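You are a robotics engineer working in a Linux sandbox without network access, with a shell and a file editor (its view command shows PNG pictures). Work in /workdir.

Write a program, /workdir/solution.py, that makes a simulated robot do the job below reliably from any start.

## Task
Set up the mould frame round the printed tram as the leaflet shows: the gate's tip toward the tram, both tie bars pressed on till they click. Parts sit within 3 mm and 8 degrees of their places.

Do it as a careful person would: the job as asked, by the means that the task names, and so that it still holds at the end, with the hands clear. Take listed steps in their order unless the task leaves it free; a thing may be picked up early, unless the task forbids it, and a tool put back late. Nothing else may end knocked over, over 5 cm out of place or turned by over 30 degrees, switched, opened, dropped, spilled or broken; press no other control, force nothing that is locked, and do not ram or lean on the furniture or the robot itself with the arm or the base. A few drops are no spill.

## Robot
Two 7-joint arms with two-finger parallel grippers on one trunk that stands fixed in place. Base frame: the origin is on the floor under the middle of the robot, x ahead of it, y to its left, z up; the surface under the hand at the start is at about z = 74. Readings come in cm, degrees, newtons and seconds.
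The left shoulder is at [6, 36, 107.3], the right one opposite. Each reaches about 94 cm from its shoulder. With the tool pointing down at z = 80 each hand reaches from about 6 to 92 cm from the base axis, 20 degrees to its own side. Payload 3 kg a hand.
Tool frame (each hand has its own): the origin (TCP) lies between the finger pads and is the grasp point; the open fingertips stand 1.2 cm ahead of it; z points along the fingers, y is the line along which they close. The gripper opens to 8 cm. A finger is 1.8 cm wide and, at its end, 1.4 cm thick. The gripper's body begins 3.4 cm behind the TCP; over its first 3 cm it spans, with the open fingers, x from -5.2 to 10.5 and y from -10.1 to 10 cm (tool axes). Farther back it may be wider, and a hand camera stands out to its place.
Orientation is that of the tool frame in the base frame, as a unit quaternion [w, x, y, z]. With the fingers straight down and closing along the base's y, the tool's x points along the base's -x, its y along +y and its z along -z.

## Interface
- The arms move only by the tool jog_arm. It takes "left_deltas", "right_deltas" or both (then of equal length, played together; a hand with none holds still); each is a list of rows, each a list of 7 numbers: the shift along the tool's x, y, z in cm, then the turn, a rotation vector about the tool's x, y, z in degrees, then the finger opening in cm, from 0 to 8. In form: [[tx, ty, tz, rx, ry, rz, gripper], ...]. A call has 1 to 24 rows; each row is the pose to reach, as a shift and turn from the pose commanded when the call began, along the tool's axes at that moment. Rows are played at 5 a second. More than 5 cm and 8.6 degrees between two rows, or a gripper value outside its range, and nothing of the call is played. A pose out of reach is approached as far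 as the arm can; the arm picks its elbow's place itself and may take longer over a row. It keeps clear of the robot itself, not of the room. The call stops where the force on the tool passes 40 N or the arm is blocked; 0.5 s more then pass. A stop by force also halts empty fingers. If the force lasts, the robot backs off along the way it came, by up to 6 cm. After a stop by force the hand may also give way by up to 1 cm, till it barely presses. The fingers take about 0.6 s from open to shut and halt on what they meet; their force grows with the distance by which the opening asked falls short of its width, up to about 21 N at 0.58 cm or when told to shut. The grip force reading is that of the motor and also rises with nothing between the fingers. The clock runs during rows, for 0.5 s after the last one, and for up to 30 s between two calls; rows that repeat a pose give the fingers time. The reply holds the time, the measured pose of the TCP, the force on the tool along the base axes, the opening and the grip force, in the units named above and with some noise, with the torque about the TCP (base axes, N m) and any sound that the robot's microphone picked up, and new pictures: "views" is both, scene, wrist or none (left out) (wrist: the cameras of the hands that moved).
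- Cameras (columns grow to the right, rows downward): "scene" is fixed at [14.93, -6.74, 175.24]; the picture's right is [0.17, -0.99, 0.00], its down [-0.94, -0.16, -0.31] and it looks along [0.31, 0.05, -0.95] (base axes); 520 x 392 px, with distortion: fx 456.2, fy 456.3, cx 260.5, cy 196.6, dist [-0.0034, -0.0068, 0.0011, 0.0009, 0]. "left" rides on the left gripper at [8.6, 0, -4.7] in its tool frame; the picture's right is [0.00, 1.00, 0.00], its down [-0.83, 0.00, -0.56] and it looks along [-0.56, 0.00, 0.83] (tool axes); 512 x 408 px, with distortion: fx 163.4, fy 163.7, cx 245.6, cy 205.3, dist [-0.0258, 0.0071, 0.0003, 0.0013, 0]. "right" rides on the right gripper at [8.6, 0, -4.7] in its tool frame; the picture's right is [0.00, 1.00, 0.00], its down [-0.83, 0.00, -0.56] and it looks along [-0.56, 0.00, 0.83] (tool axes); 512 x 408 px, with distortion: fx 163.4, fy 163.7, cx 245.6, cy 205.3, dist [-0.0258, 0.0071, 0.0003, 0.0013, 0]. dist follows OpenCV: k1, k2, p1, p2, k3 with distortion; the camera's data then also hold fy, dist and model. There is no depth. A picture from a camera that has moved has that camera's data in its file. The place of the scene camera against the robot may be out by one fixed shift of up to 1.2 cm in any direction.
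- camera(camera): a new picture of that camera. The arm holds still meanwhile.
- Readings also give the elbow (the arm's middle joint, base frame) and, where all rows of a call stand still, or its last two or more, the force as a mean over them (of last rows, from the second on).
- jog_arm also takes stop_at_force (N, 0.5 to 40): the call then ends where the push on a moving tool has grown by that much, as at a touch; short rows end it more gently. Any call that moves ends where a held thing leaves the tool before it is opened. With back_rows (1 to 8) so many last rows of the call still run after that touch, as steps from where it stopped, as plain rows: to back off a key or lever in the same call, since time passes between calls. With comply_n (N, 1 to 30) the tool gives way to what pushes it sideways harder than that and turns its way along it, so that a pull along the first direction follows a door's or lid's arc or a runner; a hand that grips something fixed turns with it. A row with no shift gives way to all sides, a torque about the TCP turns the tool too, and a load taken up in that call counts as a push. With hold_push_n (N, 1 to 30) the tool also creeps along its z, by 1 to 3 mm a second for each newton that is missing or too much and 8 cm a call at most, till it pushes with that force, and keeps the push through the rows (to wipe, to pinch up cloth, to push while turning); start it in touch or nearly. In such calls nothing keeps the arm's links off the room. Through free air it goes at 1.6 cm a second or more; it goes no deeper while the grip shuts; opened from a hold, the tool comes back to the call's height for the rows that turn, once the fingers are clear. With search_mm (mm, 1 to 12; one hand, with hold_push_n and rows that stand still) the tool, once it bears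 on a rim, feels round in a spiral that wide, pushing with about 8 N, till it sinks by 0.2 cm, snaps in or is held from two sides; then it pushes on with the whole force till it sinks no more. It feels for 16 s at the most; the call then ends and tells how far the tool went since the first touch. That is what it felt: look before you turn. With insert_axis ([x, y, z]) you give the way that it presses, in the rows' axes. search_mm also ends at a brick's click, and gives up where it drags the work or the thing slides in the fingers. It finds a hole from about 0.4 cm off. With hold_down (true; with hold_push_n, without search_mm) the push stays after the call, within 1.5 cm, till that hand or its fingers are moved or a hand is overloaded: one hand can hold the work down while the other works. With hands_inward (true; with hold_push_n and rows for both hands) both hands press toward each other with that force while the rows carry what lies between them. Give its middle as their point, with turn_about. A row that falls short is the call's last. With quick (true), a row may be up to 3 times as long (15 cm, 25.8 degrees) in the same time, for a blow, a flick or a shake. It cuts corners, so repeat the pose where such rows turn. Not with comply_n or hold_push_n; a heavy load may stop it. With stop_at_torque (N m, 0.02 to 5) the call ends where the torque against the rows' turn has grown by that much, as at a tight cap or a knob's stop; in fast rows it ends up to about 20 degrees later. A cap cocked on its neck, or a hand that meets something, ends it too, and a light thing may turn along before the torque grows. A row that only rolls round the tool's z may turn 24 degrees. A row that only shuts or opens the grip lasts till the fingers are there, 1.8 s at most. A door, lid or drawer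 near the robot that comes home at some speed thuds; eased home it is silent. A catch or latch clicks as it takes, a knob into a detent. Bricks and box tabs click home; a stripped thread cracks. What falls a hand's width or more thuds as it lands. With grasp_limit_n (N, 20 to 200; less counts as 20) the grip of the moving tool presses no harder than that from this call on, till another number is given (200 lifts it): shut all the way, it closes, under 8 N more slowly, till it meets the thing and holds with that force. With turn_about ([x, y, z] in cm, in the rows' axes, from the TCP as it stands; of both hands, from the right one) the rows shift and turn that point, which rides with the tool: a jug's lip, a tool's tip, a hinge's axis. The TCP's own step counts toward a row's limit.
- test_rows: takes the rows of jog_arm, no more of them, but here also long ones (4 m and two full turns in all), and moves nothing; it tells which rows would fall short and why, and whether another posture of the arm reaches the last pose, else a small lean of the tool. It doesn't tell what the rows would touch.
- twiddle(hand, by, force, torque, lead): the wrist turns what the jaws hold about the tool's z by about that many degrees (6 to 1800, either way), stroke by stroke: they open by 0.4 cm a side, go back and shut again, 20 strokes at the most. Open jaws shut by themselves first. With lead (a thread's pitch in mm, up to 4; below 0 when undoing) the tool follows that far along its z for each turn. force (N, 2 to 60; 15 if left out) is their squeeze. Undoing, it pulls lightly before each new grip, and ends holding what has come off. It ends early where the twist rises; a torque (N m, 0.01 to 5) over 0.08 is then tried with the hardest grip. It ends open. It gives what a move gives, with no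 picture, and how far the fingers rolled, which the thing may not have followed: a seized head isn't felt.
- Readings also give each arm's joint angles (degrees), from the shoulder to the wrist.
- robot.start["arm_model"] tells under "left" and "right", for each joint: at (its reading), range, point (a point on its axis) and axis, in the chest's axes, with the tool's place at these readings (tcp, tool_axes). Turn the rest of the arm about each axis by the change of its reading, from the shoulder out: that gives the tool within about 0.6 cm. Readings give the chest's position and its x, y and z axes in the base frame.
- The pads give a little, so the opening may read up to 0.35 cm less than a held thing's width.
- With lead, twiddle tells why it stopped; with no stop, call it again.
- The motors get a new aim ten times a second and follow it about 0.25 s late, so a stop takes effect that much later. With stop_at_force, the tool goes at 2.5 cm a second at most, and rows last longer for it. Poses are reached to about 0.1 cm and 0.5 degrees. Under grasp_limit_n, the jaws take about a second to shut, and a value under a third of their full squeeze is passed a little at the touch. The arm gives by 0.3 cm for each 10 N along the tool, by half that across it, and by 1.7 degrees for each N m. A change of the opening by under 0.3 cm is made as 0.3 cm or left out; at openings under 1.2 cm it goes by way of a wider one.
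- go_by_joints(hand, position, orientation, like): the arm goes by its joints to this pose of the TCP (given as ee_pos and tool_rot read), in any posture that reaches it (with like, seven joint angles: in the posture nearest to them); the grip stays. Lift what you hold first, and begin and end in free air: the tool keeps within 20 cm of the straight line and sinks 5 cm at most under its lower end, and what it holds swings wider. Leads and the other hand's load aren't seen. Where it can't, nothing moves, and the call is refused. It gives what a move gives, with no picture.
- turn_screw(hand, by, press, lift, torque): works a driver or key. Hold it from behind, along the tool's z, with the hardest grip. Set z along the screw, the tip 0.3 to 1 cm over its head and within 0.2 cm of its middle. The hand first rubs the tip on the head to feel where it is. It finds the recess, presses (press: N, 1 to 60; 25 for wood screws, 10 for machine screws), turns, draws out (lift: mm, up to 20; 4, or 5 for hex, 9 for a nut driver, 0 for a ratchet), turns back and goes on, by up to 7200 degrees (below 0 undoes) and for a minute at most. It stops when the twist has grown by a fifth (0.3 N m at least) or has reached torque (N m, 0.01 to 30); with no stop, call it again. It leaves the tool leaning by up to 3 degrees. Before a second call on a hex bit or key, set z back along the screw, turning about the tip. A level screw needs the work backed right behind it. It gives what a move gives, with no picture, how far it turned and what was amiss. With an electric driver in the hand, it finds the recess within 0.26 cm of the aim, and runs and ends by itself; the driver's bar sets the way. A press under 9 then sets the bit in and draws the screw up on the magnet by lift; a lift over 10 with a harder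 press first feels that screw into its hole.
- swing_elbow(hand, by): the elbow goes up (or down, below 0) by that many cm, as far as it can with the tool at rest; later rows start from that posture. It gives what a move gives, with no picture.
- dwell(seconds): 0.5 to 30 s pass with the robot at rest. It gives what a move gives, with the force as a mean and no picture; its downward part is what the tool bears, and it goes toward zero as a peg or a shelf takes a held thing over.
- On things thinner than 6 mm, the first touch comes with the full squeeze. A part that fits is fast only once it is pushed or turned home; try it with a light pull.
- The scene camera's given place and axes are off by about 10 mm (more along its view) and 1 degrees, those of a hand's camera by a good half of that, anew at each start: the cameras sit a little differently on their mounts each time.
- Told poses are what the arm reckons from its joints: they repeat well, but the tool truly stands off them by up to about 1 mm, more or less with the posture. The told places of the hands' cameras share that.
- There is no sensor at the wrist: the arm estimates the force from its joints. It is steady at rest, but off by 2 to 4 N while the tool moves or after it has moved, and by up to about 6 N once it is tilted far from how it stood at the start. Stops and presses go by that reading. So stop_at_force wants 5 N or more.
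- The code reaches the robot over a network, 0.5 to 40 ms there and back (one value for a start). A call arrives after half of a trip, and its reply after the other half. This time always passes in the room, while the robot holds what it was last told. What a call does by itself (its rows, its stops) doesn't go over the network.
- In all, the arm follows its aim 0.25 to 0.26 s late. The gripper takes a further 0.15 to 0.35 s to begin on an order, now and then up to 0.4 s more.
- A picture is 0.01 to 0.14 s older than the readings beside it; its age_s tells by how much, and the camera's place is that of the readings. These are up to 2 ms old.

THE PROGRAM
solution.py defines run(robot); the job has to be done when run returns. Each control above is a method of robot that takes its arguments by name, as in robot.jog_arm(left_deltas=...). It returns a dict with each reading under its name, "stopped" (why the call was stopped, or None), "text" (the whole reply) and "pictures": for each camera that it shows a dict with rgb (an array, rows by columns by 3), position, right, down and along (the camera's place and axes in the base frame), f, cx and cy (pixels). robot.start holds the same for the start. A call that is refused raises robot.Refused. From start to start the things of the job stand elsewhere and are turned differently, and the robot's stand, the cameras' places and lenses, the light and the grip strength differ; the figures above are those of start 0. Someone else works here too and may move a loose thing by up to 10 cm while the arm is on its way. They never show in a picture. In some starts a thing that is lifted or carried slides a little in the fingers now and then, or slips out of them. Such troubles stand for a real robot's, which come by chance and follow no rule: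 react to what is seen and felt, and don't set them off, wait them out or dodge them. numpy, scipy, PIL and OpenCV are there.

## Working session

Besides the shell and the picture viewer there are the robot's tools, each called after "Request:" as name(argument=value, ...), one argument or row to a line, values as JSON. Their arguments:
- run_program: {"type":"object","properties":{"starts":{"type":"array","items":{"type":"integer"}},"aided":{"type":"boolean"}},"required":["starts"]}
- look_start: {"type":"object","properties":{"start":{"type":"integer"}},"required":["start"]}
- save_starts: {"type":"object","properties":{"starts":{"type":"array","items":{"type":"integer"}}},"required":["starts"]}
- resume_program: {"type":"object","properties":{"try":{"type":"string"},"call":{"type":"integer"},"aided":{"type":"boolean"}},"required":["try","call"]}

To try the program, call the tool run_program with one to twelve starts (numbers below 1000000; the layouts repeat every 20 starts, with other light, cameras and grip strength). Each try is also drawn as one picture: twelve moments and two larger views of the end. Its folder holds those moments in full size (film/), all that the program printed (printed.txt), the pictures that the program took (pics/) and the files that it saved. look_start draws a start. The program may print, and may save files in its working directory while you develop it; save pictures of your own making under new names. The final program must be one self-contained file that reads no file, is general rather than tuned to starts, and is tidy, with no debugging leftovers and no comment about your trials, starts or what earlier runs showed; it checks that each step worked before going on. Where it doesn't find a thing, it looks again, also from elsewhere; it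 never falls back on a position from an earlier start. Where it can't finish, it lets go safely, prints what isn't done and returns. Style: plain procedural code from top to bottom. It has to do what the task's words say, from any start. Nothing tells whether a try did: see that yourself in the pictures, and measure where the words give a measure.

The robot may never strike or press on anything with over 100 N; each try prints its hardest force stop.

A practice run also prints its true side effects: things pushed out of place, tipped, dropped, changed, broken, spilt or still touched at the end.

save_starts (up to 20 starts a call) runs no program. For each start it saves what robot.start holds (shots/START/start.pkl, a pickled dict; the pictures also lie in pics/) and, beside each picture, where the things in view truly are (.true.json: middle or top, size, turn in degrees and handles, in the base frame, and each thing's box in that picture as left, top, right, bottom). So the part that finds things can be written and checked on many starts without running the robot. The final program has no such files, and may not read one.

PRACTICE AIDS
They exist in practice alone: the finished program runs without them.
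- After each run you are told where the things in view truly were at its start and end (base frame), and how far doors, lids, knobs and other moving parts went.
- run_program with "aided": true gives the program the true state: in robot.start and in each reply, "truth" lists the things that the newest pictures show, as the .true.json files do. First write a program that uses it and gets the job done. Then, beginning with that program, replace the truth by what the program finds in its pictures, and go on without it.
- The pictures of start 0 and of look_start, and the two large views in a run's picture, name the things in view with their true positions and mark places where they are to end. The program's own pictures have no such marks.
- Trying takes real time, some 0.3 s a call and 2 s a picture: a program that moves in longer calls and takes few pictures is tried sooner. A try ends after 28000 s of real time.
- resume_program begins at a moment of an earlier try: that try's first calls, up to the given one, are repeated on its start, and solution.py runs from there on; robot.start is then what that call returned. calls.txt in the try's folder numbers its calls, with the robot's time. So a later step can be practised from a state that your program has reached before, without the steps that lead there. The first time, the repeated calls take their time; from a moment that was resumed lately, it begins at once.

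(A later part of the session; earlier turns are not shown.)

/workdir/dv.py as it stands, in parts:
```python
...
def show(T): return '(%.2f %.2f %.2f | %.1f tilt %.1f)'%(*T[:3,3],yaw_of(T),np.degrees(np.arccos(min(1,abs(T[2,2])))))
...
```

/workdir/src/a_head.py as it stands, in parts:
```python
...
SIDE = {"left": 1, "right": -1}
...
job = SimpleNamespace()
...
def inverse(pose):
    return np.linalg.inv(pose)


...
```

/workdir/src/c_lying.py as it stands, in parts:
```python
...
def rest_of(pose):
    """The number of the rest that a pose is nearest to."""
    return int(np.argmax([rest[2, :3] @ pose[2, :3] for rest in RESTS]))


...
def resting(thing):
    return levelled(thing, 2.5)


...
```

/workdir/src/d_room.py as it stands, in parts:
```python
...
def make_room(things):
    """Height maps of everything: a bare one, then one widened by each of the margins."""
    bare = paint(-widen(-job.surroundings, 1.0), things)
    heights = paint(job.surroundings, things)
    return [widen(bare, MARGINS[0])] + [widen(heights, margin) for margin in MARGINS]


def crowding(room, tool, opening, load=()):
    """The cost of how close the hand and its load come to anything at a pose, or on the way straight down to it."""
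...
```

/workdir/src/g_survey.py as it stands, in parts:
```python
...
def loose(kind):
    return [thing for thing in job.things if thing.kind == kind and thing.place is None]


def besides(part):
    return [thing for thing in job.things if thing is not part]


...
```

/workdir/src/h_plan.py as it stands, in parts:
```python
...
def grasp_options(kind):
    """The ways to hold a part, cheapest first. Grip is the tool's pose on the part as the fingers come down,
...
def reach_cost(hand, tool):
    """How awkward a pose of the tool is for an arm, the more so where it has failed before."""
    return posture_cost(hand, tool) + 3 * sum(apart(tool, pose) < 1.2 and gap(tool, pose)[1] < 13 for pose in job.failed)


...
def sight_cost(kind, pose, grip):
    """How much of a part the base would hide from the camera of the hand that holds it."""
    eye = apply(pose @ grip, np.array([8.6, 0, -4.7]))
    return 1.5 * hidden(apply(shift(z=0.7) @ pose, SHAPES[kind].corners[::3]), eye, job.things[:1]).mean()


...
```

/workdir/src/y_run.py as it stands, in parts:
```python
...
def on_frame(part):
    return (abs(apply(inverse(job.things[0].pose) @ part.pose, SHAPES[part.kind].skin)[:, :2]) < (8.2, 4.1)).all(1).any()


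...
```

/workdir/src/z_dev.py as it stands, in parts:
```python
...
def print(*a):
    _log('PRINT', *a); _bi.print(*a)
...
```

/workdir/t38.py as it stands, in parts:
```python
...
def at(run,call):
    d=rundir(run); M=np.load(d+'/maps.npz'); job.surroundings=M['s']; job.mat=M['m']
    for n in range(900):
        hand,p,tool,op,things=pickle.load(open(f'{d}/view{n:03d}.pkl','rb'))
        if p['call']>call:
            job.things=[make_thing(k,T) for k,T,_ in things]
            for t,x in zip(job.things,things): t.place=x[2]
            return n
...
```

```bash
cd /workdir && cat src/e_move.py src/g_survey.py
```

```text
# ---------------------------------------------------------------- moving

UPPER_ARM, FOREARM, WRIST_OFFSET, HAND = 32.66, 39.28, 8.8, 20.7
GIVE = 0.03  # cm for each newton
NATURAL_POSTURE = [0, 0, 0, 135, 0, 45, 0]


def other_hand(hand):
    return "left" if hand == "right" else "right"


def reading(hand, name):
    return np.array(job.reply[f"{hand}_{name}"], float)


def tool_pose(hand):
    pose = shift(*reading(hand, "ee_pos"))
    pose[:3, :3] = Rotation.from_quat(np.roll(reading(hand, "tool_rot"), -1)).as_matrix()
    return pose


def take_view(hand):
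    picture = job.robot.camera(camera=hand)["pictures"][hand]
    view = make_view(hand, picture, tool_pose(hand), float(reading(hand, "grip_width")))
    view.area = open_area(view)
    return view


def shoulder(hand):
    return np.array(job.robot.start["chest position"]) + job.robot.start["arm_model"][hand]["point"][1]


def heading(hand, pose):
    """The tool's turn about the vertical, and how far that is from the middle of the wrist's range."""
    middle = bearing(pose[:3, 3] - shoulder(hand)) - 45 * SIDE[hand]
    _, _, sine, cosine = Rotation.from_matrix((pose @ DOWN)[:3, :3]).as_quat()
    roll = (2 * np.degrees(np.arctan2(sine, cosine)) - middle + 180) % 360 - 180
    return middle + roll, roll


def arm_shape(hand, pose):
    """For a pose of the tool: the distance from shoulder to wrist, and the wrist's bend with the elbow up."""
    axis = pose[:3, 2]
    arm = pose[:3, 3] - HAND * axis - shoulder(hand)
    along, across = arm @ axis, np.linalg.norm(np.cross(arm, axis)) - WRIST_OFFSET
    span = np.hypot(along, across)
    cosine = (span ** 2 + FOREARM ** 2 - UPPER_ARM ** 2) / (2 * span * FOREARM)
    return span, np.degrees(np.arctan2(across, along) - np.arccos(np.clip(cosine, -1, 1))) - 12


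def posture_cost(hand, tool):
    """How awkward it is for an arm to bring the tool straight down to a pose."""
    roll, over = abs(heading(hand, tool)[1]), -SIDE[hand] * tool[1, 3]
    span, bend = arm_shape(hand, tool)
    spare, fold = UPPER_ARM + FOREARM - span, min(span, arm_shape(hand, shift(z=9) @ tool)[0])
    outward = tool[:2, 2] @ unit(tool[:2, 3] - shoulder(hand)[:2])  # leaning so brings the wrist down to the table
    roll += 0.6 * max(np.degrees(np.arccos(-tool[2, 2].clip(-1, 1))) - 40, 0)
    if roll > 162 or spare < 0.8 or over > 38 or fold < 19.5 or bend < -20 or outward > 0.75:
        return np.inf
    excess = np.maximum([roll - 130, 5 - spare, over + 5, over - 20, 22.5 - fold, -3 - bend], 0)
    return 0.002 * roll + excess @ [0.03, 0.15, 0.01, 0.1, 1.0, 0.1]


def path(hand, start, goal, stride=4.0):
    """Poses on a straight line, turning the way round that the wrist can."""
    yaws = [heading(hand, pose)[0] for pose in (start, goal)]
    if gap(start, goal)[1] < 20:
        yaws[1] = yaws[0] + (yaws[1] - yaws[0] + 180) % 360 - 180
    leans = [to_row(turn("z", -yaw) @ pose @ DOWN)[3:] for yaw, pose in zip(yaws, (start, goal))]
    angle = abs(yaws[1] - yaws[0]) + np.linalg.norm(leans[1] - leans[0])
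    count = int(max(gap(start, goal)[0] / stride, angle / 8)) + 1
    ends = [np.r_[pose[:3, 3], yaw, lean] for pose, yaw, lean in zip((start, goal), yaws, leans)]
    return [shift(*step[:3]) @ turn("z", step[3]) @ from_row([0, 0, 0, *step[4:]]) @ DOWN
            for step in np.linspace(*ends, count + 1)[1:]]


def jog(hand, poses, **options):
    """Plays poses as rows. Returns why the arm stopped short, or None."""
    for first in range(0, len(poses), 20):
        batch = poses[first:first + 20]
        rows = [[*map(float, to_row(inverse(job.aim[hand]) @ pose)), float(job.opening[hand])] for pose in batch]
        job.reply = job.robot.jog_arm(**{f"{hand}_deltas": rows}, **options)
        job.aim[hand] = tool_pose(hand) if job.reply["stopped"] else batch[-1]
        job.clicked |= "snap" in job.reply["text"].partition("heard:")[2]
        if job.load and (reading(job.load.hand, "grip_width") < 0.15 or "left the tool" in job.reply["text"]):
            job.load, job.focus = None, tool_pose(hand)[:2, 3]
            raise Setback("it slipped out of the fingers")
        if job.reply["stopped"]:
            return job.reply["stopped"]
    return None


def move(hand, goal, stride=4.0):
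    """Moves straight through free air."""
    for _ in range(3):
        stopped = jog(hand, path(hand, job.aim[hand], goal, stride) + [goal])
        check(not stopped, f"the arm was stopped ({stopped})")
        miss = to_row(inverse(goal) @ tool_pose(hand))
        if np.linalg.norm(miss[:3]) < 0.2 and np.linalg.norm(miss[3:]) < 1.0:
            job.aim[hand] = goal @ from_row(0.2 * miss)
            return
        job.aim[hand] = tool_pose(hand)
    check(np.linalg.norm(miss[:3]) < 1 and np.linalg.norm(miss[3:]) < 4, "the arm fell short of its aim")


def creep(hand, goal, force=8, stride=0.5):
    """Moves slowly toward a pose till the tool gets there or meets something. Returns how far short it is."""
    for _ in range(3):
        stopped = jog(hand, path(hand, job.aim[hand], goal, stride) + [goal], stop_at_force=force)
        short = gap(goal, tool_pose(hand))[0]
        if stopped or short < 0.3:
            break
        job.aim[hand] = tool_pose(hand)
    return short


def lower(hand, goal):
    """Creeps down to a pose that should be free."""
    check(creep(hand, goal) < 0.25, "the hand met something on its way down")


def bear_down(hand, force, poses, **options):
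    """Pushes with a force all through some poses, then takes the strain off the arm again."""
    stopped = jog(hand, poses, hold_push_n=force, **options)
    here = tool_pose(hand)
    if not stopped:
        job.aim[hand] = shift(z=-GIVE * reading(hand, "wrist_force")[2]) @ here
        jog(hand, [here] * 2)


def set_opening(hand, opening):
    job.opening[hand] = opening
    jog(hand, [job.aim[hand]] * 3)
    return float(reading(hand, "grip_width"))


def above(x, y, height):
    """The tool pointing down at a height over the table."""
    return shift(x, y, TABLE + height) @ DOWN


def raised(tool, distance):
    """The tool moved up as steeply as it can be without the fingers moving toward what is between them."""
    return shift(*distance * unit([0, 0, 1] - tool[2, 1] * tool[:3, 1])) @ tool


def parking(hand):
    return above(32, 60 * SIDE[hand], 36)


def travel(hand, goal, opening, lowest=12, also=()):
    """Goes to a pose over everything that stands in the way: up, across and straight down.
    The other hand, if it is empty, makes way first. The fingers take their new opening on the way across."""
    other, loaded = other_hand(hand), job.load and job.load.hand
    if other != loaded and gap(job.aim[other], parking(other))[0] > 2 and gap(goal, parking(hand))[0] > 2:
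        travel(other, parking(other), 8.0, 24)
    room = make_room([*job.things, *also])
    load = [apply(job.load.in_hand, SHAPES[job.load.part.kind].skin)] if hand == loaded else []
    for height in np.arange(lowest, max(lowest + 1, 42 if other == loaded else 32), 2):
        ends = [shift(z=max(TABLE + height - pose[2, 3], 0)) @ pose for pose in (job.aim[hand], goal)]
        if not any(crowding(room, shift(z=-1.5) @ pose, 8, load) for pose in path(hand, *ends, 1.5)):
            break
    if gap(job.aim[hand], ends[0])[0] > 0.1:
        move(hand, ends[0])
    job.opening[hand] = opening
    move(hand, ends[1])
    if crowding(room, goal, opening) >= SQUEEZE:
        lower(hand, goal)
    elif gap(ends[1], goal)[0] > 0.01:
        move(hand, goal)


def untangle(hand):
    """Brings an arm whose shoulder or wrist has wound itself up back to its natural posture."""
    if abs(reading(hand, "joint angles")[[0, 2, 4]]).max() < 75:
        return
    ready = above(46, 28 * SIDE[hand], 36)
    try:
        travel(hand, ready, 8.0, 36)
    except Setback:
        check(tool_pose(hand)[2, 3] > TABLE + 24, "the arm cannot get clear")
    job.reply = job.robot.go_by_joints(hand=hand, position=ready[:3, 3].tolist(), orientation=[0, 0, 1, 0],
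                                       like=NATURAL_POSTURE)
    job.aim[hand] = tool_pose(hand)


# ---------------------------------------------------------------- looking round

def view_from(hand, pose):
    travel(hand, pose, 8.0, pose[2, 3] - TABLE)
    return take_view(hand)


def side_view(hand, thing, angles=(90, -90, 60, -60, 120, -120)):
    """A picture of a thing from across its length, which shows its ends and its height."""
    room, options = make_room(job.things), []
    for angle, back, height in itertools.product(angles, (5, 0), (14, 20)):
        pose = upright(shift(*centre(thing) - thing.pose[:3, 3]) @ thing.pose @ turn("z", 90))
        pose = pose @ turn("z", angle - 90) @ shift(-back) @ DOWN
        pose[2, 3] = max(centre(thing)[2] - 4, TABLE) + height
        cost = 0.02 * abs(abs(angle) - 90) - 0.1 * back + 0.1 * height + 0.003 * gap(job.aim[hand], pose)[1]
        options.append((cost + posture_cost(hand, pose) + crowding(room, shift(z=-1) @ pose, 8), pose))
    cost, pose = min(options, key=lambda option: option[0])
    check(cost < np.inf, "it cannot be seen from the side")
    return view_from(hand, pose)


def views_round(thing, distance=2, heights=(10, 13, 16, 20)):
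    """Close pictures of a thing from as many as four sides, with the tool about so far short of it."""
    room, spot, views = make_room(job.things + [thing]), centre(thing), []
    hand = "left" if spot[1] > 0 else "right"
    middle, roll = heading(hand, shift(*spot) @ DOWN)
    for angle in (-125, -40, 40, 125):
        options = []
        for swing, back, height in itertools.product((0, 20, -20), (0, -5, 5), heights):
            pose = shift(*spot[:2], max(spot[2] - 1, TABLE) + height) @ turn("z", middle - roll + angle + swing)
            pose = pose @ shift(-distance - back) @ DOWN
            cost = 0.02 * abs(swing) + 0.2 * abs(back) + 0.2 * height + posture_cost(hand, pose)
            options.append((cost + 3 * crowding(room, shift(z=-1) @ pose, 8), pose))
        cost, pose = min(options, key=lambda option: option[0])
        if cost < 8:
            travel(hand, pose, 8.0, max(pose[2, 3] - TABLE, 8), [thing])
            views.append(take_view(hand))
    return views


def sweep(hand, nearer):
    """Pictures from high up over this hand's half of the table."""
    inner = {"left": 8, "right": -2}[hand]
    stations = [(44, inner + 12 * SIDE[hand], 28)]
    stations += [(54 + 6 * (i % 2), inner + (24 - 6 * i) * SIDE[hand], 30) for i in range(5)]
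    return [view_from(hand, above(x - nearer, y, height)) for x, y, height in stations]


def find_base(views):
    """Finds the base and, roughly, how the camera of these views sits on its hand."""
    hand, results = views[0].hand, []
    job.mount[hand] = np.eye(4)
    for pose in footprint_peaks("base", np.eye(4), views, [], (58, 0), 40, 6):
        for angle in (0, 180):
            job.mount[hand] = np.eye(4)
            base = make_thing("base", pose @ turn("z", angle))
            base.pose, support = fit(base, views, [], (1, 1, 0, 0, 0, 5), (8, 6, 4, 3, 2, 1.5), None, (0.5,) * 6)
            arrow = apply(base.pose, np.array([[[9.25, 0, PLATE]]]))
            red = max(sample(colour_map(view, "gate"), project(view, arrow))[0, 0] for view in views)
            results.append((support + 0.1 * red, base, job.mount[hand]))
    score, base, job.mount[hand] = max(results, key=lambda result: result[0], default=(0, None, np.eye(4)))
    check(score > 0.55, "the base is not to be seen")
    return base


def circle(hand, base):
    """Pictures of the base from the sides that the wrist can turn to."""
    views = []
    sides = [base.pose @ turn("z", angle) @ DOWN for angle in (0, 90, 180, 270)]
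    for side in sorted(sides, key=lambda pose: heading(hand, pose)[1] * -SIDE[hand]):
        for back, height in ((0, 11.5), (6, 15)):
            pose = shift(z=height) @ side @ shift(-back)
            if abs(heading(hand, pose)[1]) < 150 and posture_cost(hand, pose) < np.inf:
                move(hand, pose)
                views.append(take_view(hand))
    return views


def calibrate(hand, base, views, high_views):
    """Learns from views of the base, taken from several sides, how the camera truly sits on the hand.
    The high views leave open how far the camera and the base are both shifted, so such shifts are tried."""
    rough_pose, rough_mount, told = base.pose, job.mount[hand], high_views[0].told
    for offset in sorted(itertools.product((0, 0.7, -0.7, 1.4, -1.4), repeat=2), key=np.linalg.norm):
        base.pose, job.mount[hand] = shift(*offset) @ rough_pose, inverse(told) @ shift(*offset) @ told @ rough_mount
        for reaches in ((12, 10, 8, 6, 4, 3), (3, 2, 2, 1.5, 1.5)):
            base.pose, _ = fit(base, views + high_views[::2], [], (1, 1, 0, 0, 0, 2), reaches, None, (0.7,) * 6)
            for view in views + high_views:
                view.area = open_area(view)
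        if min(fit(base, [view], [], (0,) * 6, (1.5,))[1] for view in views) > 0.5:
            job.base[hand] = base.pose
            return
    raise Setback("the base does not look as it should")


def loose(kind):
    return [thing for thing in job.things if thing.kind == kind and thing.place is None]


def besides(part):
    return [thing for thing in job.things if thing is not part]


def missing(kind):
    return len(PLACES[kind]) - sum(thing.kind == kind for thing in job.things)


def survey(nearer):
    """Learns where the base, the parts and the obstacles are."""
    views, points = [], []
    for hand in ("right", "left"):
        high = sweep(hand, nearer)
        base = find_base(high)
        calibrate(hand, base, circle(hand, base), high)
        views += high
        points += [stereo_points(high[i], [high[i - 1], high[i + 1]]) for i in range(2, len(high) - 1)]
    job.things = [base, *find_rack(views, [base], (58, 0), 42)]
    for kind in SMALL_PARTS:
        job.things += find(kind, views, job.things, (58, 0), 42, missing(kind))
    job.surroundings, job.mat = map_surroundings(np.vstack(points), views, job.things)


def refit(thing, views, slack=1):
    """Sharpens the pose of a thing, whose height and slant are well known unless there is more slack.
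    Returns how well the views show it there."""
    others = besides(thing)
    trial = make_thing(thing.kind, thing.pose)
    free = thing.kind != "cone" or abs(thing.pose[2, 2]) < 0.9
    trial.pose, _ = fit(trial, views, others, (0.5, 0.5, 0.05 * slack, 0.3 * slack, 0.3 * slack, 5 * free), (6, 4, 3))
    trial.pose, support = fit(trial, views, others, (0.2, 0.2, 0.05, 0.5, 0.5, 2 * free), (2, 1.5, 1.5))
    score = support * colour_match(trial, views, others)
    if score > FAINT:
        thing.pose = trial.pose
    return score


def locate(kind, views, middle, extent):
    """Looks closely at the places where a missing part was left or seems to be. Adds it to the known things if it is there."""
    guesses = [job.left] if job.left and job.left.kind == kind else []
    if "wall" not in kind:
        guesses += find(kind, views, job.things, middle, extent, 1, 2 * CLEAR)
    guesses += [make_thing(kind, pose) for pose in cloud_poses(kind, views, job.things, middle, extent, 30)]
    guesses += [job.taken] if job.taken and job.taken.kind == kind else []
    tried = []
    for guess in guesses:
        fresh = all(np.linalg.norm(centre(guess) - centre(other)) > 3 for other in tried)
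        if fresh and (len(tried) < 3 or guess is job.taken):
            tried.append(guess)
            close = views_round(guess)
            part = find_lying(guess, close, job.things) if len(close) > 1 else None
            if part and part.score > 0.45 and not any(overlap(part, other) for other in job.things if other.kind == kind):
                if "wall" in kind and part.pose[2, 2] < 0.8:
                    part.pose = right_way_up(part, views_round(part, -6, (3.5, 5, 8, 11)) + close, job.things)
                job.things.append(part)
                return True
    return False


def look_again(points):
    """Takes new pictures round some points and brings what is known of the loose things there up to date."""
    views = []
    for x, y in points:
        hand = "left" if y > 0 else "right"
        untangle(hand)
        views += [view_from(hand, above(np.clip(x + dx, 36, 66), np.clip(y + dy, -42, 42), 26))
                  for dx, dy in ((-4, -8), (8, 0), (-4, 8))]
    middle = np.mean(points, axis=0)
    extent = 16 + abs(points - middle).max()
    for thing in job.things[1:]:
        near, before = abs(thing.pose[:2, 3] - middle).max() < extent, thing.pose
        if near and thing.place is None and refit(thing, views) <= FAINT:
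            job.things = besides(thing)
        elif apart(before, thing.pose) < 0.3:
            thing.pose = before
    rack = loose("block") + [wall for wall in loose("long wall") + loose("short wall") if rest_of(wall.pose) == 0]
    if not loose("block") or missing("long wall") or missing("short wall"):
        others = [thing for thing in job.things if not any(thing is piece for piece in rack)]
        found = find_rack(views, others, middle, extent + 6)
        if len(found) > len(rack):
            job.things = others + found
    for kind in PLACES:
        while missing(kind) > 0 and locate(kind, views, middle, extent + 4):
            job.left = job.taken = None
```

```bash
cd /workdir && cat mc.py t38.py; cat > t48.py <<'E'
from mc import *
at('032_start29',226); part=[t for t in loose('cone') if on_frame(t)][0]; room=make_room(besides(part))
print(show(inverse(job.things[0].pose)@part.pose), rest_of(part.pose), show(job.things[0].pose))
pose=resting(part); print(show(pose))
n=0
for o in grasp_options('cone'):
    tool=pose@o.grip
    c=crowding(room,tool,o.opening)
    if c<np.inf:
        print(round(o.cost,2),c,[round(reach_cost(h,tool),1) for h in SIDE],round(sight_cost('cone',part.pose,o.grip),2),show(tool),o.opening); n+=1
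        if n>15: break
print(len(grasp_options('cone')))
E
python t48.py; python t47.py
```

```text
"""offline Monte Carlo of drops: python mc.py seed0 seed1 [kinds]"""
from t38 import *
import t38,re
RUN={}
for d in sorted(glob.glob('/workdir/runs/0*')):
    if int(d.split('/')[-1][:3])>=17 and os.path.exists(d+'/maps.npz') and os.path.exists(d+'/log.txt') and 'find_rack' not in '' and 'FIND_RACK' in open(d+'/log.txt').read()[:20000]:
        m=re.search(r'#(\d+) \S+ CHOOSE',open(d+'/log.txt').read())
        if m and int(m.group(1))<60: RUN[int(d.split('start')[1])%20]=(d,int(m.group(1)))
STEPS=[(k,p) for k,ps in PLACES.items() for p in ps]
def case(seed,kinds=None):
    r=np.random.default_rng(seed); lay=sorted(RUN)[r.integers(len(RUN))]; at(*RUN[lay])
    idx=[i for i,(k,_) in enumerate(STEPS) if not kinds or k in kinds]; i=idx[r.integers(len(idx))]
    for k,p in STEPS[:i]:
        t=loose(k)[r.integers(len(loose(k)))]; t.pose=job.things[0].pose@p; t.place=p
    kind,place=STEPS[i]; part=loose(kind)[r.integers(len(loose(kind)))]
    for t in loose(kind):
        if t is not part: t.place=np.eye(4)
    H=paint(job.surroundings,besides(part)); p0=centre(part)[:2]; g=(job.things[0].pose@place)[:2,3]
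    rest={'bed':[0,0,0,3,1],'cone':[0,4,4,4,3],'tram':[0,0,1,2,3],'gate':[0,1,2,3],'tie bar':[0,0,1,2,3]}.get(kind,[1,2])
    R=RESTS[rest[r.integers(len(rest))]]
    for _ in range(500):
        T=turn('z',r.uniform(0,360))@R@shift(*-SHAPES[kind].middle); T=shift(z=TABLE-apply(T,SHAPES[kind].corners)[:,2].min())@T
        a=p0+(g-p0)*max(r.uniform(-0.8,1),0)+r.normal(0,2,2); v=r.normal(0,6 if kind=='cone' else 2.5,2); ok=None
        for s in np.linspace(0,1,60):
            P=shift(*(a+s*v))@T
            if H[cells_under(make_thing(kind,P))].max()>0: break
            ok=P
        if ok is not None: part.pose=ok; break
    return lay,kind,place,part
def kind_of(p): return 'NONE' if not p else 'push' if hasattr(p,'slide') else 'clear_'+p.part.kind.replace(' ','_') if p.in_the_way else 'turn%d'%(p.pitch!=0) if hasattr(p,'pitch') else 'direct' if p.goal is not None else 'relay'
if __name__=='__main__':
    seeds=eval(sys.argv[1])
    for seed in seeds:
        lay,kind,place,part=case(seed,sys.argv[2:]); t=time.time(); p=choose(kind,place)
        print(seed,lay,kind.replace(' ','_'),'rest%d'%rest_of(part.pose),kind_of(p),'%.1f'%(p.cost if p else 99),'%.0fs'%(time.time()-t),flush=True)
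from dv import *
st=pickle.load(open('/workdir/shots/1/start.pkl','rb')); job.robot=SimpleNamespace(start=st); job.failed=[]
def at(run,call):
    d=rundir(run); M=np.load(d+'/maps.npz'); job.surroundings=M['s']; job.mat=M['m']
    for n in range(900):
        hand,p,tool,op,things=pickle.load(open(f'{d}/view{n:03d}.pkl','rb'))
        if p['call']>call:
            job.things=[make_thing(k,T) for k,T,_ in things]
            for t,x in zip(job.things,things): t.place=x[2]
            return n
def pics(run,ns,f='/workdir/v/a.png',cols=4,box=(130,330,120,370),sc=1.3):
    d=rundir(run); ims=[]
    for n in ns:
        v=loadview(d,n); im=np.clip(v.image,0,255).astype(np.uint8)[box[0]:box[1],box[2]:box[3]]
        ims.append(cv2.resize(im,None,fx=sc,fy=sc,interpolation=cv2.INTER_CUBIC))
    return ims
if __name__=='__main__':
    tile(pics('032_start29',[66,68,208,210])+pics('032_start31',[29,31,121,123])+pics('032_start28',[153,155,162,164]),4)
(2.30 -3.68 1.20 | 50.9 tilt 0.0) 0 (52.75 4.93 74.00 | -90.1 tilt 0.0)
(49.06 2.63 75.20 | -39.1 tilt 0.0)
5040
(2.30 -3.68 1.20 | 50.9 tilt 0.0)
20 0.4 1.55 fing -0.90 body -0.50 [ 2.1  -9.77 -3.4 ] [np.float64(0.2), np.float64(0.3)]
20 0.4 1.75 fing -0.70 body -0.30 [ 2.1  -9.77 -3.4 ] [np.float64(0.2), np.float64(0.3)]
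20 0.4 1.95 fing -0.50 body -0.10 [ 2.1  -9.77 -3.4 ] [np.float64(0.2), np.float64(0.3)]
20 0.7 1.55 fing 0.13 body -0.50 [ 2.1  -9.77 -3.4 ] [np.float64(0.2), np.float64(0.3)]
20 0.7 1.75 fing 0.33 body -0.30 [ 2.1  -9.77 -3.4 ] [np.float64(0.2), np.float64(0.3)]
20 0.7 1.95 fing 0.53 body -0.10 [ 2.1  -9.77 -3.4 ] [np.float64(0.2), np.float64(0.3)]
20 0.9 1.55 fing 0.13 body 0.06 [ 1.65  4.12 -3.4 ] [np.float64(0.2), np.float64(0.3)]
20 0.9 1.75 fing 0.33 body 0.26 [ 1.65  4.12 -3.4 ] [np.float64(0.2), np.float64(0.3)]
20 0.9 1.95 fing 0.53 body 0.46 [ 1.65  4.12 -3.4 ] [np.float64(0.2), np.float64(0.3)]
30 0.4 1.55 fing -0.67 body 0.30 [ 2.1   4.12 -3.4 ] [np.float64(1.0), np.float64(0.4)]
30 0.4 1.75 fing -0.47 body 0.50 [ 2.1   4.12 -3.4 ] [np.float64(1.0), np.float64(0.4)]
30 0.4 1.95 fing -0.27 body 0.70 [ 2.1   4.12 -3.4 ] [np.float64(1.0), np.float64(0.4)]
30 0.7 1.55 fing 0.07 body 3.40 [ -2.1 -10.2  -3.4] [np.float64(1.0), np.float64(0.4)]
30 0.7 1.75 fing 0.27 body 3.60 [ -2.1 -10.2  -3.4] [np.float64(1.0), np.float64(0.4)]
30 0.7 1.95 fing 0.47 body 3.80 [ -2.1 -10.2  -3.4] [np.float64(1.0), np.float64(0.4)]
30 0.9 1.55 fing 0.07 body 3.40 [ -2.1 -10.2  -3.4] [np.float64(1.0), np.float64(0.4)]
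30 0.9 1.75 fing 0.27 body 3.60 [ -2.1 -10.2  -3.4] [np.float64(1.0), np.float64(0.4)]
30 0.9 1.95 fing 0.47 body 3.80 [ -2.1 -10.2  -3.4] [np.float64(1.0), np.float64(0.4)]
40 0.4 1.55 fing -0.61 body 2.76 [ -2.1 -10.2  -3.4] [np.float64(1.8), np.float64(1.1)]
40 0.4 1.75 fing -0.41 body 2.96 [ -2.1 -10.2  -3.4] [np.float64(1.7), np.float64(1.1)]
40 0.4 1.95 fing -0.21 body 3.16 [ -2.1 -10.2  -3.4] [np.float64(1.7), np.float64(1.0)]
40 0.7 1.55 fing 0.07 body 2.76 [ -2.1 -10.2  -3.4] [np.float64(1.8), np.float64(1.1)]
40 0.7 1.75 fing 0.27 body 2.96 [ -2.1 -10.2  -3.4] [np.float64(1.7), np.float64(1.1)]
40 0.7 1.95 fing 0.47 body 3.16 [ -2.1 -10.2  -3.4] [np.float64(1.7), np.float64(1.1)]
40 0.9 1.55 fing 0.07 body 2.76 [ -2.1 -10.2  -3.4] [np.float64(1.8), np.float64(1.1)]
40 0.9 1.75 fing 0.27 body 2.96 [ -2.1 -10.2  -3.4] [np.float64(1.7), np.float64(1.1)]
40 0.9 1.95 fing 0.47 body 3.16 [ -2.1 -10.2  -3.4] [np.float64(1.7), np.float64(1.1)]
50 0.4 1.55 fing -0.51 body 1.60 [-5.2 -1.7 -4.4] [inf, np.float64(1.4)]
50 0.4 1.75 fing -0.31 body 1.80 [-5.2 -1.7 -4.4] [inf, np.float64(1.4)]
50 0.4 1.95 fing -0.11 body 2.00 [-5.2 -1.7 -4.4] [inf, np.float64(1.4)]
50 0.7 1.55 fing -0.16 body 1.60 [-5.2 -1.7 -4.4] [inf, np.float64(1.4)]
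50 0.7 1.75 fing 0.04 body 1.80 [-5.2 -1.7 -4.4] [inf, np.float64(1.4)]
50 0.7 1.95 fing 0.24 body 2.00 [-5.2 -1.7 -4.4] [inf, np.float64(1.4)]
50 0.9 1.55 fing 0.10 body 1.60 [-5.2 -1.7 -4.4] [inf, np.float64(1.4)]
50 0.9 1.75 fing 0.30 body 1.80 [-5.2 -1.7 -4.4] [inf, np.float64(1.4)]
50 0.9 1.95 fing 0.50 body 2.00 [-5.2 -1.7 -4.4] [inf, np.float64(1.4)]
```

```bash
cd /workdir && cat src/b_see.py src/c_find.py
```

```text
# ---------------------------------------------------------------- pictures

def make_view(hand, picture, tool, opening):
    """A hand camera's picture, white-balanced on the gripper's grey body."""
    image = picture["rgb"].astype(np.float32)
    grey = np.median(image[375:400, 60:450].reshape(-1, 3), axis=0)
    image *= grey.mean() / grey
    image *= 130 / np.percentile(image[:300].mean(2), 65)
    axes = np.c_[picture["right"], picture["down"], picture["along"]]
    told = shift(*picture["position"])
    told[:3, :3] = Rotation.from_matrix(axes).as_matrix()
    lens = (picture["f"], picture["fy"], picture["cx"] - 0.5, picture["cy"] - 0.5, *picture["dist"])
    return SimpleNamespace(hand=hand, image=image, told=told, lens=lens, tool=tool, opening=opening, colours={})


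def camera_pose(view):
    return view.told @ job.mount[view.hand]


def project(view, points):
    """The pixels of points; those that are not in front of the camera land far outside."""
    fx, fy, cx, cy, k1, k2, p1, p2, k3 = view.lens
    local = apply(inverse(camera_pose(view)), points)
    ahead = local[..., 2] > 0.33 * np.linalg.norm(local, axis=-1)
    depth = np.where(ahead, local[..., 2], 1e3)
    x, y = local[..., 0] / depth, local[..., 1] / depth
    r = x * x + y * y
    gain = 1 + r * (k1 + r * (k2 + r * k3))
    pixels = np.stack([fx * (x * gain + 2 * p1 * x * y + p2 * (r + 2 * x * x)) + cx,
                       fy * (y * gain + p1 * (r + 2 * y * y) + 2 * p2 * x * y) + cy], -1)
    pixels[~ahead] = -1e4
    return pixels


def sample(image, pixels, how=cv2.INTER_LINEAR):
    pixels = pixels.astype(np.float32)
    return cv2.remap(image, pixels[..., 0], pixels[..., 1], how)


def silhouette(view, solids, pose):
    mask = np.zeros(view.image.shape[:2], np.uint8)
    for solid in solids:
        pixels = project(view, apply(pose, solid))
        pixels = pixels[pixels[:, 0] > -5e3]
        if len(pixels) > 2:
            cv2.fillConvexPoly(mask, cv2.convexHull((pixels * 16).astype(np.int32)), 255, cv2.LINE_AA, 4)
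    return mask > 200


def open_area(view):
    """The pixels that the hand itself does not cover."""
    fingers = silhouette(view, finger_solids(view.opening), view.tool)
    body = project(view, apply(view.tool, np.array([[2.2, 0, -3.4]])))[0, 1]
    area = cv2.dilate(fingers.astype(np.uint8), np.ones((3, 3), np.uint8)) == 0
    area[int(body) - 3:] = area[:3] = area[:, :3] = area[:, -3:] = False
    return area.astype(np.uint8)


def hidden(points, eye, things):
    """Which of the points lie behind one of the things, seen from the eye."""
    result = np.zeros(len(points), bool)
    for thing in things:
        local = apply(inverse(thing.pose), points)
        rays = apply(inverse(thing.pose), eye) - local
        shape = SHAPES[thing.kind]
        near = np.flatnonzero(np.linalg.norm(np.cross(shape.middle - local, unit(rays)), axis=1) < shape.radius)
        for faces in shape.planes if len(near) else ():
            height = local[near] @ faces[:, :3].T + faces[:, 3] + 0.005
            slope = rays[near] @ faces[:, :3].T
            crossing = -height / np.where(abs(slope) < 1e-9, 1e-9, slope)
            enter = np.where(slope <= -1e-9, crossing, 0).max(1)
            leave = np.where(slope > -1e-9, crossing, 1).min(1)
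            result[near] |= leave > enter + 1e-5
    return result


def make_thing(kind, pose):
    return SimpleNamespace(kind=kind, pose=pose, place=None)


def visible_edges(view, thing, others):
    """Points on the edges of a thing that show in a view, and the edges' directions."""
    eye = camera_pose(view)[:3, 3]
    edges = SHAPES[thing.kind].edges
    rays = unit(apply(inverse(thing.pose), eye) - edges[:, 0])
    a, b = (rays * edges[:, 2]).sum(1), (rays * edges[:, 3]).sum(1)
    sharp = (edges[:, 2] * edges[:, 3]).sum(1) < 0.8
    edges = edges[(a * b < 0) | (sharp & (np.minimum(a, b) > 0.15))]
    points = apply(thing.pose, edges[:, 0])
    shown = sample(view.area, project(view, points)[None], cv2.INTER_NEAREST)[0] > 0
    edges, points = edges[shown], points[shown]
    shown = ~hidden(points, eye, [thing, *others])
    return points[shown], edges[shown, 1] @ thing.pose[:3, :3].T


def match_edges(view, thing, others, reach):
    """For each visible edge point: the pixels to the nearest edge in the picture, their change
    for each cm that the point moves, and how clear that edge is."""
    points, along = visible_edges(view, thing, others)
    pixels = project(view, points)
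    change = np.stack([project(view, points + 0.01 * axis) - pixels for axis in np.eye(3)], -1) / 0.01
    tangent = (change @ along[..., None])[..., 0]
    long_enough = np.linalg.norm(tangent, axis=1) > 0.25 * np.linalg.norm(change, axis=(1, 2))
    points, pixels, change, tangent = (a[long_enough] for a in (points, pixels, change, tangent))
    if not len(points):
        return points, np.zeros(0), points, np.zeros(0)
    tangent = unit(tangent)
    normal = tangent[:, ::-1] * [-1, 1]
    steps = np.arange(-reach - 1, reach + 1.01, 0.5)
    lines = pixels[:, None] + steps[:, None] * normal[:, None]
    profile = sum(sample(view.image, lines + k * tangent[:, None], cv2.INTER_CUBIC) for k in (-1, 0, 1)) / 3
    contrast = np.linalg.norm(profile[:, 2:] - profile[:, :-2], axis=2)
    before, peak, after = contrast[:, :-2], contrast[:, 1:-1], contrast[:, 2:]
    merit = (peak >= before) * (peak > after) * peak * np.exp(-(steps[2:-2] / reach) ** 2)
    best = np.arange(len(points)), merit.argmax(1)
    curve = np.minimum(before[best] - 2 * peak[best] + after[best], -1e-6)
    offset = steps[2:-2][best[1]] + np.clip(0.25 * (before[best] - after[best]) / curve, -0.5, 0.5)
    clarity = np.clip((peak[best] - 4) / 16, 0, 1) * (merit[best] > 0)
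    return points, offset, (normal[:, None] @ change)[:, 0], clarity


def motion_rows(points, slopes, frame):
    """How the pixels change when the points make a small shift and turn about a frame."""
    local, slopes = apply(inverse(frame), points), slopes @ frame[:3, :3]
    return np.c_[slopes, np.radians(np.cross(local, slopes))]


def fit(thing, views, others, spread, reaches, frame=None, mount_spread=(0,) * 6):
    """Lays the edges of a thing on those in the views. Spread is how far its pose may be off about
    the frame, mount_spread how far the camera's may be. Returns the pose and the share of edges found."""
    frame = shift(*thing.pose[:3, 3]) if frame is None else frame
    stiffness = 1 / np.maximum(np.r_[spread, mount_spread], 1e-4) ** 2
    total, pose, support = np.zeros(12), thing.pose, 0.0
    for reach in reaches:
        rows, offsets, clarities = [], [], []
        for view in views:
            points, offset, slopes, clarity = match_edges(view, make_thing(thing.kind, pose), others, reach)
            rows.append(np.c_[motion_rows(points, slopes, frame), -motion_rows(points, slopes, camera_pose(view))])
            offsets.append(offset)
            clarities.append(clarity)
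        rows, offsets, clarities = np.vstack(rows), np.concatenate(offsets), np.concatenate(clarities)
        if len(rows) < 8:
            return thing.pose, 0.0
        step = np.zeros(12)
        for scale in (0.6, 0.4, 0.3, 0.2, 0.2, 0.2):
            weights = clarities / (1 + ((offsets - rows @ step) / (scale * reach)) ** 2)
            step = np.linalg.solve(rows.T @ (rows * weights[:, None]) + np.diag(stiffness),
                                   rows.T @ (weights * offsets) - stiffness * total)
        total += step
        pose = frame @ from_row(total[:6]) @ inverse(frame) @ thing.pose
        if any(mount_spread):
            job.mount[views[0].hand] = job.mount[views[0].hand] @ from_row(step[6:])
        support = np.mean(np.sqrt(clarities) * (abs(offsets - rows @ step) < 0.8))
    return pose, support


# ---------------------------------------------------------------- finding things

COLOURS = {  # hue from and to, saturation from and to, brightness from and to
    "base": (195, 245, 0.14, 0.6, 0, 999),
    "mat": (30, 60, 0.085, 0.27, 55, 999),
    "block": (25, 40, 0.28, 0.58, 40, 999),
    "long wall": (190, 255, 0.15, 0.8, 50, 999),
    "short wall": (190, 255, 0.15, 0.8, 50, 999),
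    "lying wall": (200, 230, 0.33, 0.8, 90, 999),
    "bed": (11, 26, 0.42, 1.1, 25, 999),
    "tram": (138, 180, 0.2, 0.62, 25, 999),
    "gate": (-15, 10.5, 0.42, 1.1, 25, 999),
    "cone": (37, 58, 0.45, 1.1, 35, 999),
    "tie bar": (-360, 360, -1, 0.3, -99, 76),
}
FAINT, CLEAR = 0.12, 0.25  # scores from which a thing counts as still there, and as newly found


def colour_map(view, kind):
    """How well each pixel matches the colour of a kind of thing, from 0 to 1."""
    if kind not in view.colours:
        hue0, hue1, pale, rich, dark, bright = COLOURS[kind]
        hue, saturation, value = cv2.split(cv2.cvtColor(cv2.GaussianBlur(view.image, (0, 0), 0.6), cv2.COLOR_RGB2HSV))
        hue = abs((hue - (hue0 + hue1) / 2 + 180) % 360 - 180)
        margins = [((hue1 - hue0) / 2 - hue) / 6, (saturation - pale) / 0.1, (rich - saturation) / 0.1,
                   (value - dark) / 16, (bright - value) / 16]
        view.colours[kind] = np.clip(0.5 + np.min(margins, axis=0), 0, 1)
    return view.colours[kind]


def colour_at(kind, grid, views, others):
    """How well a grid of points matches a colour, over the views that show them, near ones first."""
    seen, evidence = 1e-12, 0.0
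    for view in views:
        area = view.area.copy()
        for thing in others:
            area[silhouette(view, SHAPES[thing.kind].solids, thing.pose)] = 0
        pixels = project(view, grid)
        weight = sample(area, pixels, cv2.INTER_NEAREST) / ((grid - camera_pose(view)[:3, 3]) ** 2).sum(-1) ** 2
        seen, evidence = seen + weight, evidence + weight * sample(colour_map(view, kind), pixels)
    return (evidence / seen).astype(np.float32)


def footprint_peaks(kind, rest, views, others, middle, extent, count):
    """The poses near a point at which the footprint of a thing, resting so, best fills its colour."""
    cell, corners = 0.25, apply(rest, SHAPES[kind].corners)
    steps = np.arange(-extent, extent + cell, cell)
    height = min(corners[:, 2].max() / 2, 1.2)
    grid = np.stack(np.meshgrid(middle[0] + steps, middle[1] + steps, [TABLE + height]), -1)[:, :, 0]
    evidence = colour_at(kind, grid, views, others)
    radius = int(np.hypot(corners[:, 0], corners[:, 1]).max() / cell) + 8
    yaws = np.arange(0, 360, 7.5)
    scores = []
    for yaw in yaws:
        inner = np.zeros((2 * radius + 1,) * 2, np.uint8)
        outline = apply(turn("z", yaw), corners)[:, :2] / cell + radius
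        cv2.fillConvexPoly(inner, cv2.convexHull((outline * 16).astype(np.int32)), 1, cv2.LINE_8, 4)
        distance = cv2.distanceTransform(1 - inner, cv2.DIST_L2, 3) * cell
        ring = (distance > 0.4) & (distance < 1.6)
        scores.append(cv2.filter2D(evidence, -1, inner / inner.sum() - ring / ring.sum(), borderType=cv2.BORDER_CONSTANT))
    best, which = np.max(scores, axis=0), np.argmax(scores, axis=0)
    peaks = np.argwhere((best == ndimage.maximum_filter(best, 7)) & (best > 0.22))
    peaks = sorted(map(tuple, peaks), key=lambda cell_index: -best[cell_index])[:count]
    return [shift(*grid[at][:2], TABLE) @ turn("z", yaws[which[at]]) @ rest for at in peaks]


def colour_match(thing, views, others):
    """How much more of its colour shows on a thing than round it."""
    skin = SHAPES[thing.kind].skin
    if "wall" in thing.kind and abs(thing.pose[2, 1]) < 0.5:  # a standing wall shows its blue best along its top
        up, shape = RESTS[rest_of(thing.pose)][2, :3], SHAPES[thing.kind]
        skin = np.where(up.round(), shape.middle + up * (shape.high - shape.middle - 0.2), skin * [1, 0, 1])
    points = apply(thing.pose, 0.75 * skin[::len(skin) // 150 + 1] + 0.25 * skin.mean(0))
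    inside, outside = [], []
    for view in views:
        pixels = project(view, points)[None]
        shown = (sample(view.area, pixels, cv2.INTER_NEAREST)[0] > 0) & ~hidden(points, camera_pose(view)[:3, 3], others)
        if not shown.any():
            continue
        outline = silhouette(view, SHAPES[thing.kind].solids, thing.pose).astype(np.uint8)
        ring = cv2.dilate(outline, np.ones((11, 11), np.uint8)) > cv2.dilate(outline, np.ones((5, 5), np.uint8))
        for other in others:
            ring &= ~silhouette(view, SHAPES[other.kind].solids, other.pose)
        inside.append((sample(colour_map(view, thing.kind), pixels)[0][shown].mean(), shown.mean() * outline.sum()))
        outside.append(colour_map(view, thing.kind)[ring & (view.area > 0)])
    if sum(weight for _, weight in inside) < 12:
        return 0.0
    matches, weights = zip(*inside)
    return np.average(matches, weights=weights) - np.concatenate([[0], *outside]).mean()


def spun(thing, angle):
    """The pose of a thing when it is turned on the spot."""
    shape = SHAPES[thing.kind]
    middle = shift(*apply(thing.pose, shape.skin.mean(0)))
    return middle @ turn("z", angle) @ inverse(middle) @ thing.pose


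def best_fit(kind, pose, views, others):
    """Fits a thing from a rough pose, trying the ways round that look alike. Returns it with a score."""
    results = []
    for angle in {"bed": (0, 180), "gate": range(0, 360, 60)}.get(kind, (0,)):
        thing = make_thing(kind, spun(make_thing(kind, pose), angle))
        thing.pose, _ = fit(thing, views, others, (1, 1, 0, 0, 0, 15), (5, 4, 3, 2))
        thing.pose, support = fit(thing, views, others, (0.3, 0.3, 0.1, 0.5, 0.5, 5), (2, 1.5))
        thing.colour, thing.support = colour_match(thing, views, others), support
        thing.score = thing.colour * support
        results.append(thing)
    return max(results, key=lambda thing: thing.score)


def overlap(a, b):
    """Whether two things claim the same room."""
    shape = SHAPES[b.kind]
    local = apply(inverse(b.pose) @ a.pose, SHAPES[a.kind].skin)
    return np.mean(np.all((local > shape.low - 0.2) & (local < shape.high + 0.2), axis=1)) > 0.3


def find(kind, views, others, middle, extent, count, least=CLEAR):
    """The things of a kind that the views show near a point, best first."""
    found = [best_fit(kind, pose, views, others)
             for pose in footprint_peaks(kind, np.eye(4), views, others, middle, extent, count + 4)]
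    kept = []
    for thing in sorted(found, key=lambda thing: -thing.score):
        if thing.score > least and not any(overlap(thing, other) for other in kept + others):
            kept.append(thing)
    return kept[:count]


def walls_in(block, views, others):
    """The walls that stand in the slots of the block."""
    slots = [shift(z=TABLE + BLOCK_FLOOR - block.pose[2, 3]) @ upright(block.pose) @ shift(0, y) for y in BLOCK_SLOTS]
    walls = [make_thing("short wall", pose) for pose in slots]
    for _ in range(2):
        for slot, pose in enumerate(slots):
            rest = [wall for wall in walls[:slot] + walls[slot + 1:] if wall]
            options = [make_thing(kind, pose) for kind in ("long wall", "short wall")]
            for wall in options:
                wall.pose, support = fit(wall, views, [block, *rest, *others], (0.5, 0.2, 0, 0, 0, 1), (4, 3, 2, 1.5),
                                         wall.pose)
                wall.colour = colour_match(wall, views, [block, *rest, *others])
                wall.score = support * wall.colour
            best = max(options, key=lambda wall: wall.score)
            walls[slot] = best if best.score > FAINT else None
    return [wall for wall in walls if wall]


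def find_rack(views, others, middle, extent):
    """The slotted block and the walls in it. The walls hide the block's ends, so their tops are lined up too."""
    offsets = np.arange(-3.5, 3.5, 0.1)
    tops = np.array([[[x, y + offset, BLOCK_FLOOR + WALL] for x in range(-2, 3) for y in BLOCK_SLOTS] for offset in offsets])
    racks = []
    for block in find("block", views, others, middle, extent, 10, FAINT):
        blue = colour_at("short wall", apply(block.pose, tops), views, others).mean(1)
        if blue.max() < 0.15:
            racks.append([block])
            continue
        lined_up = best_fit("block", block.pose @ shift(0, offsets[blue.argmax()]), views, others)
        racks += [[option, *walls_in(option, views, others)] for option in (block, lined_up)]
    rack = max(racks, key=lambda rack: sum(thing.score for thing in rack), default=[])
    return rack if sum(thing.score for thing in rack) > 0.45 else []
```

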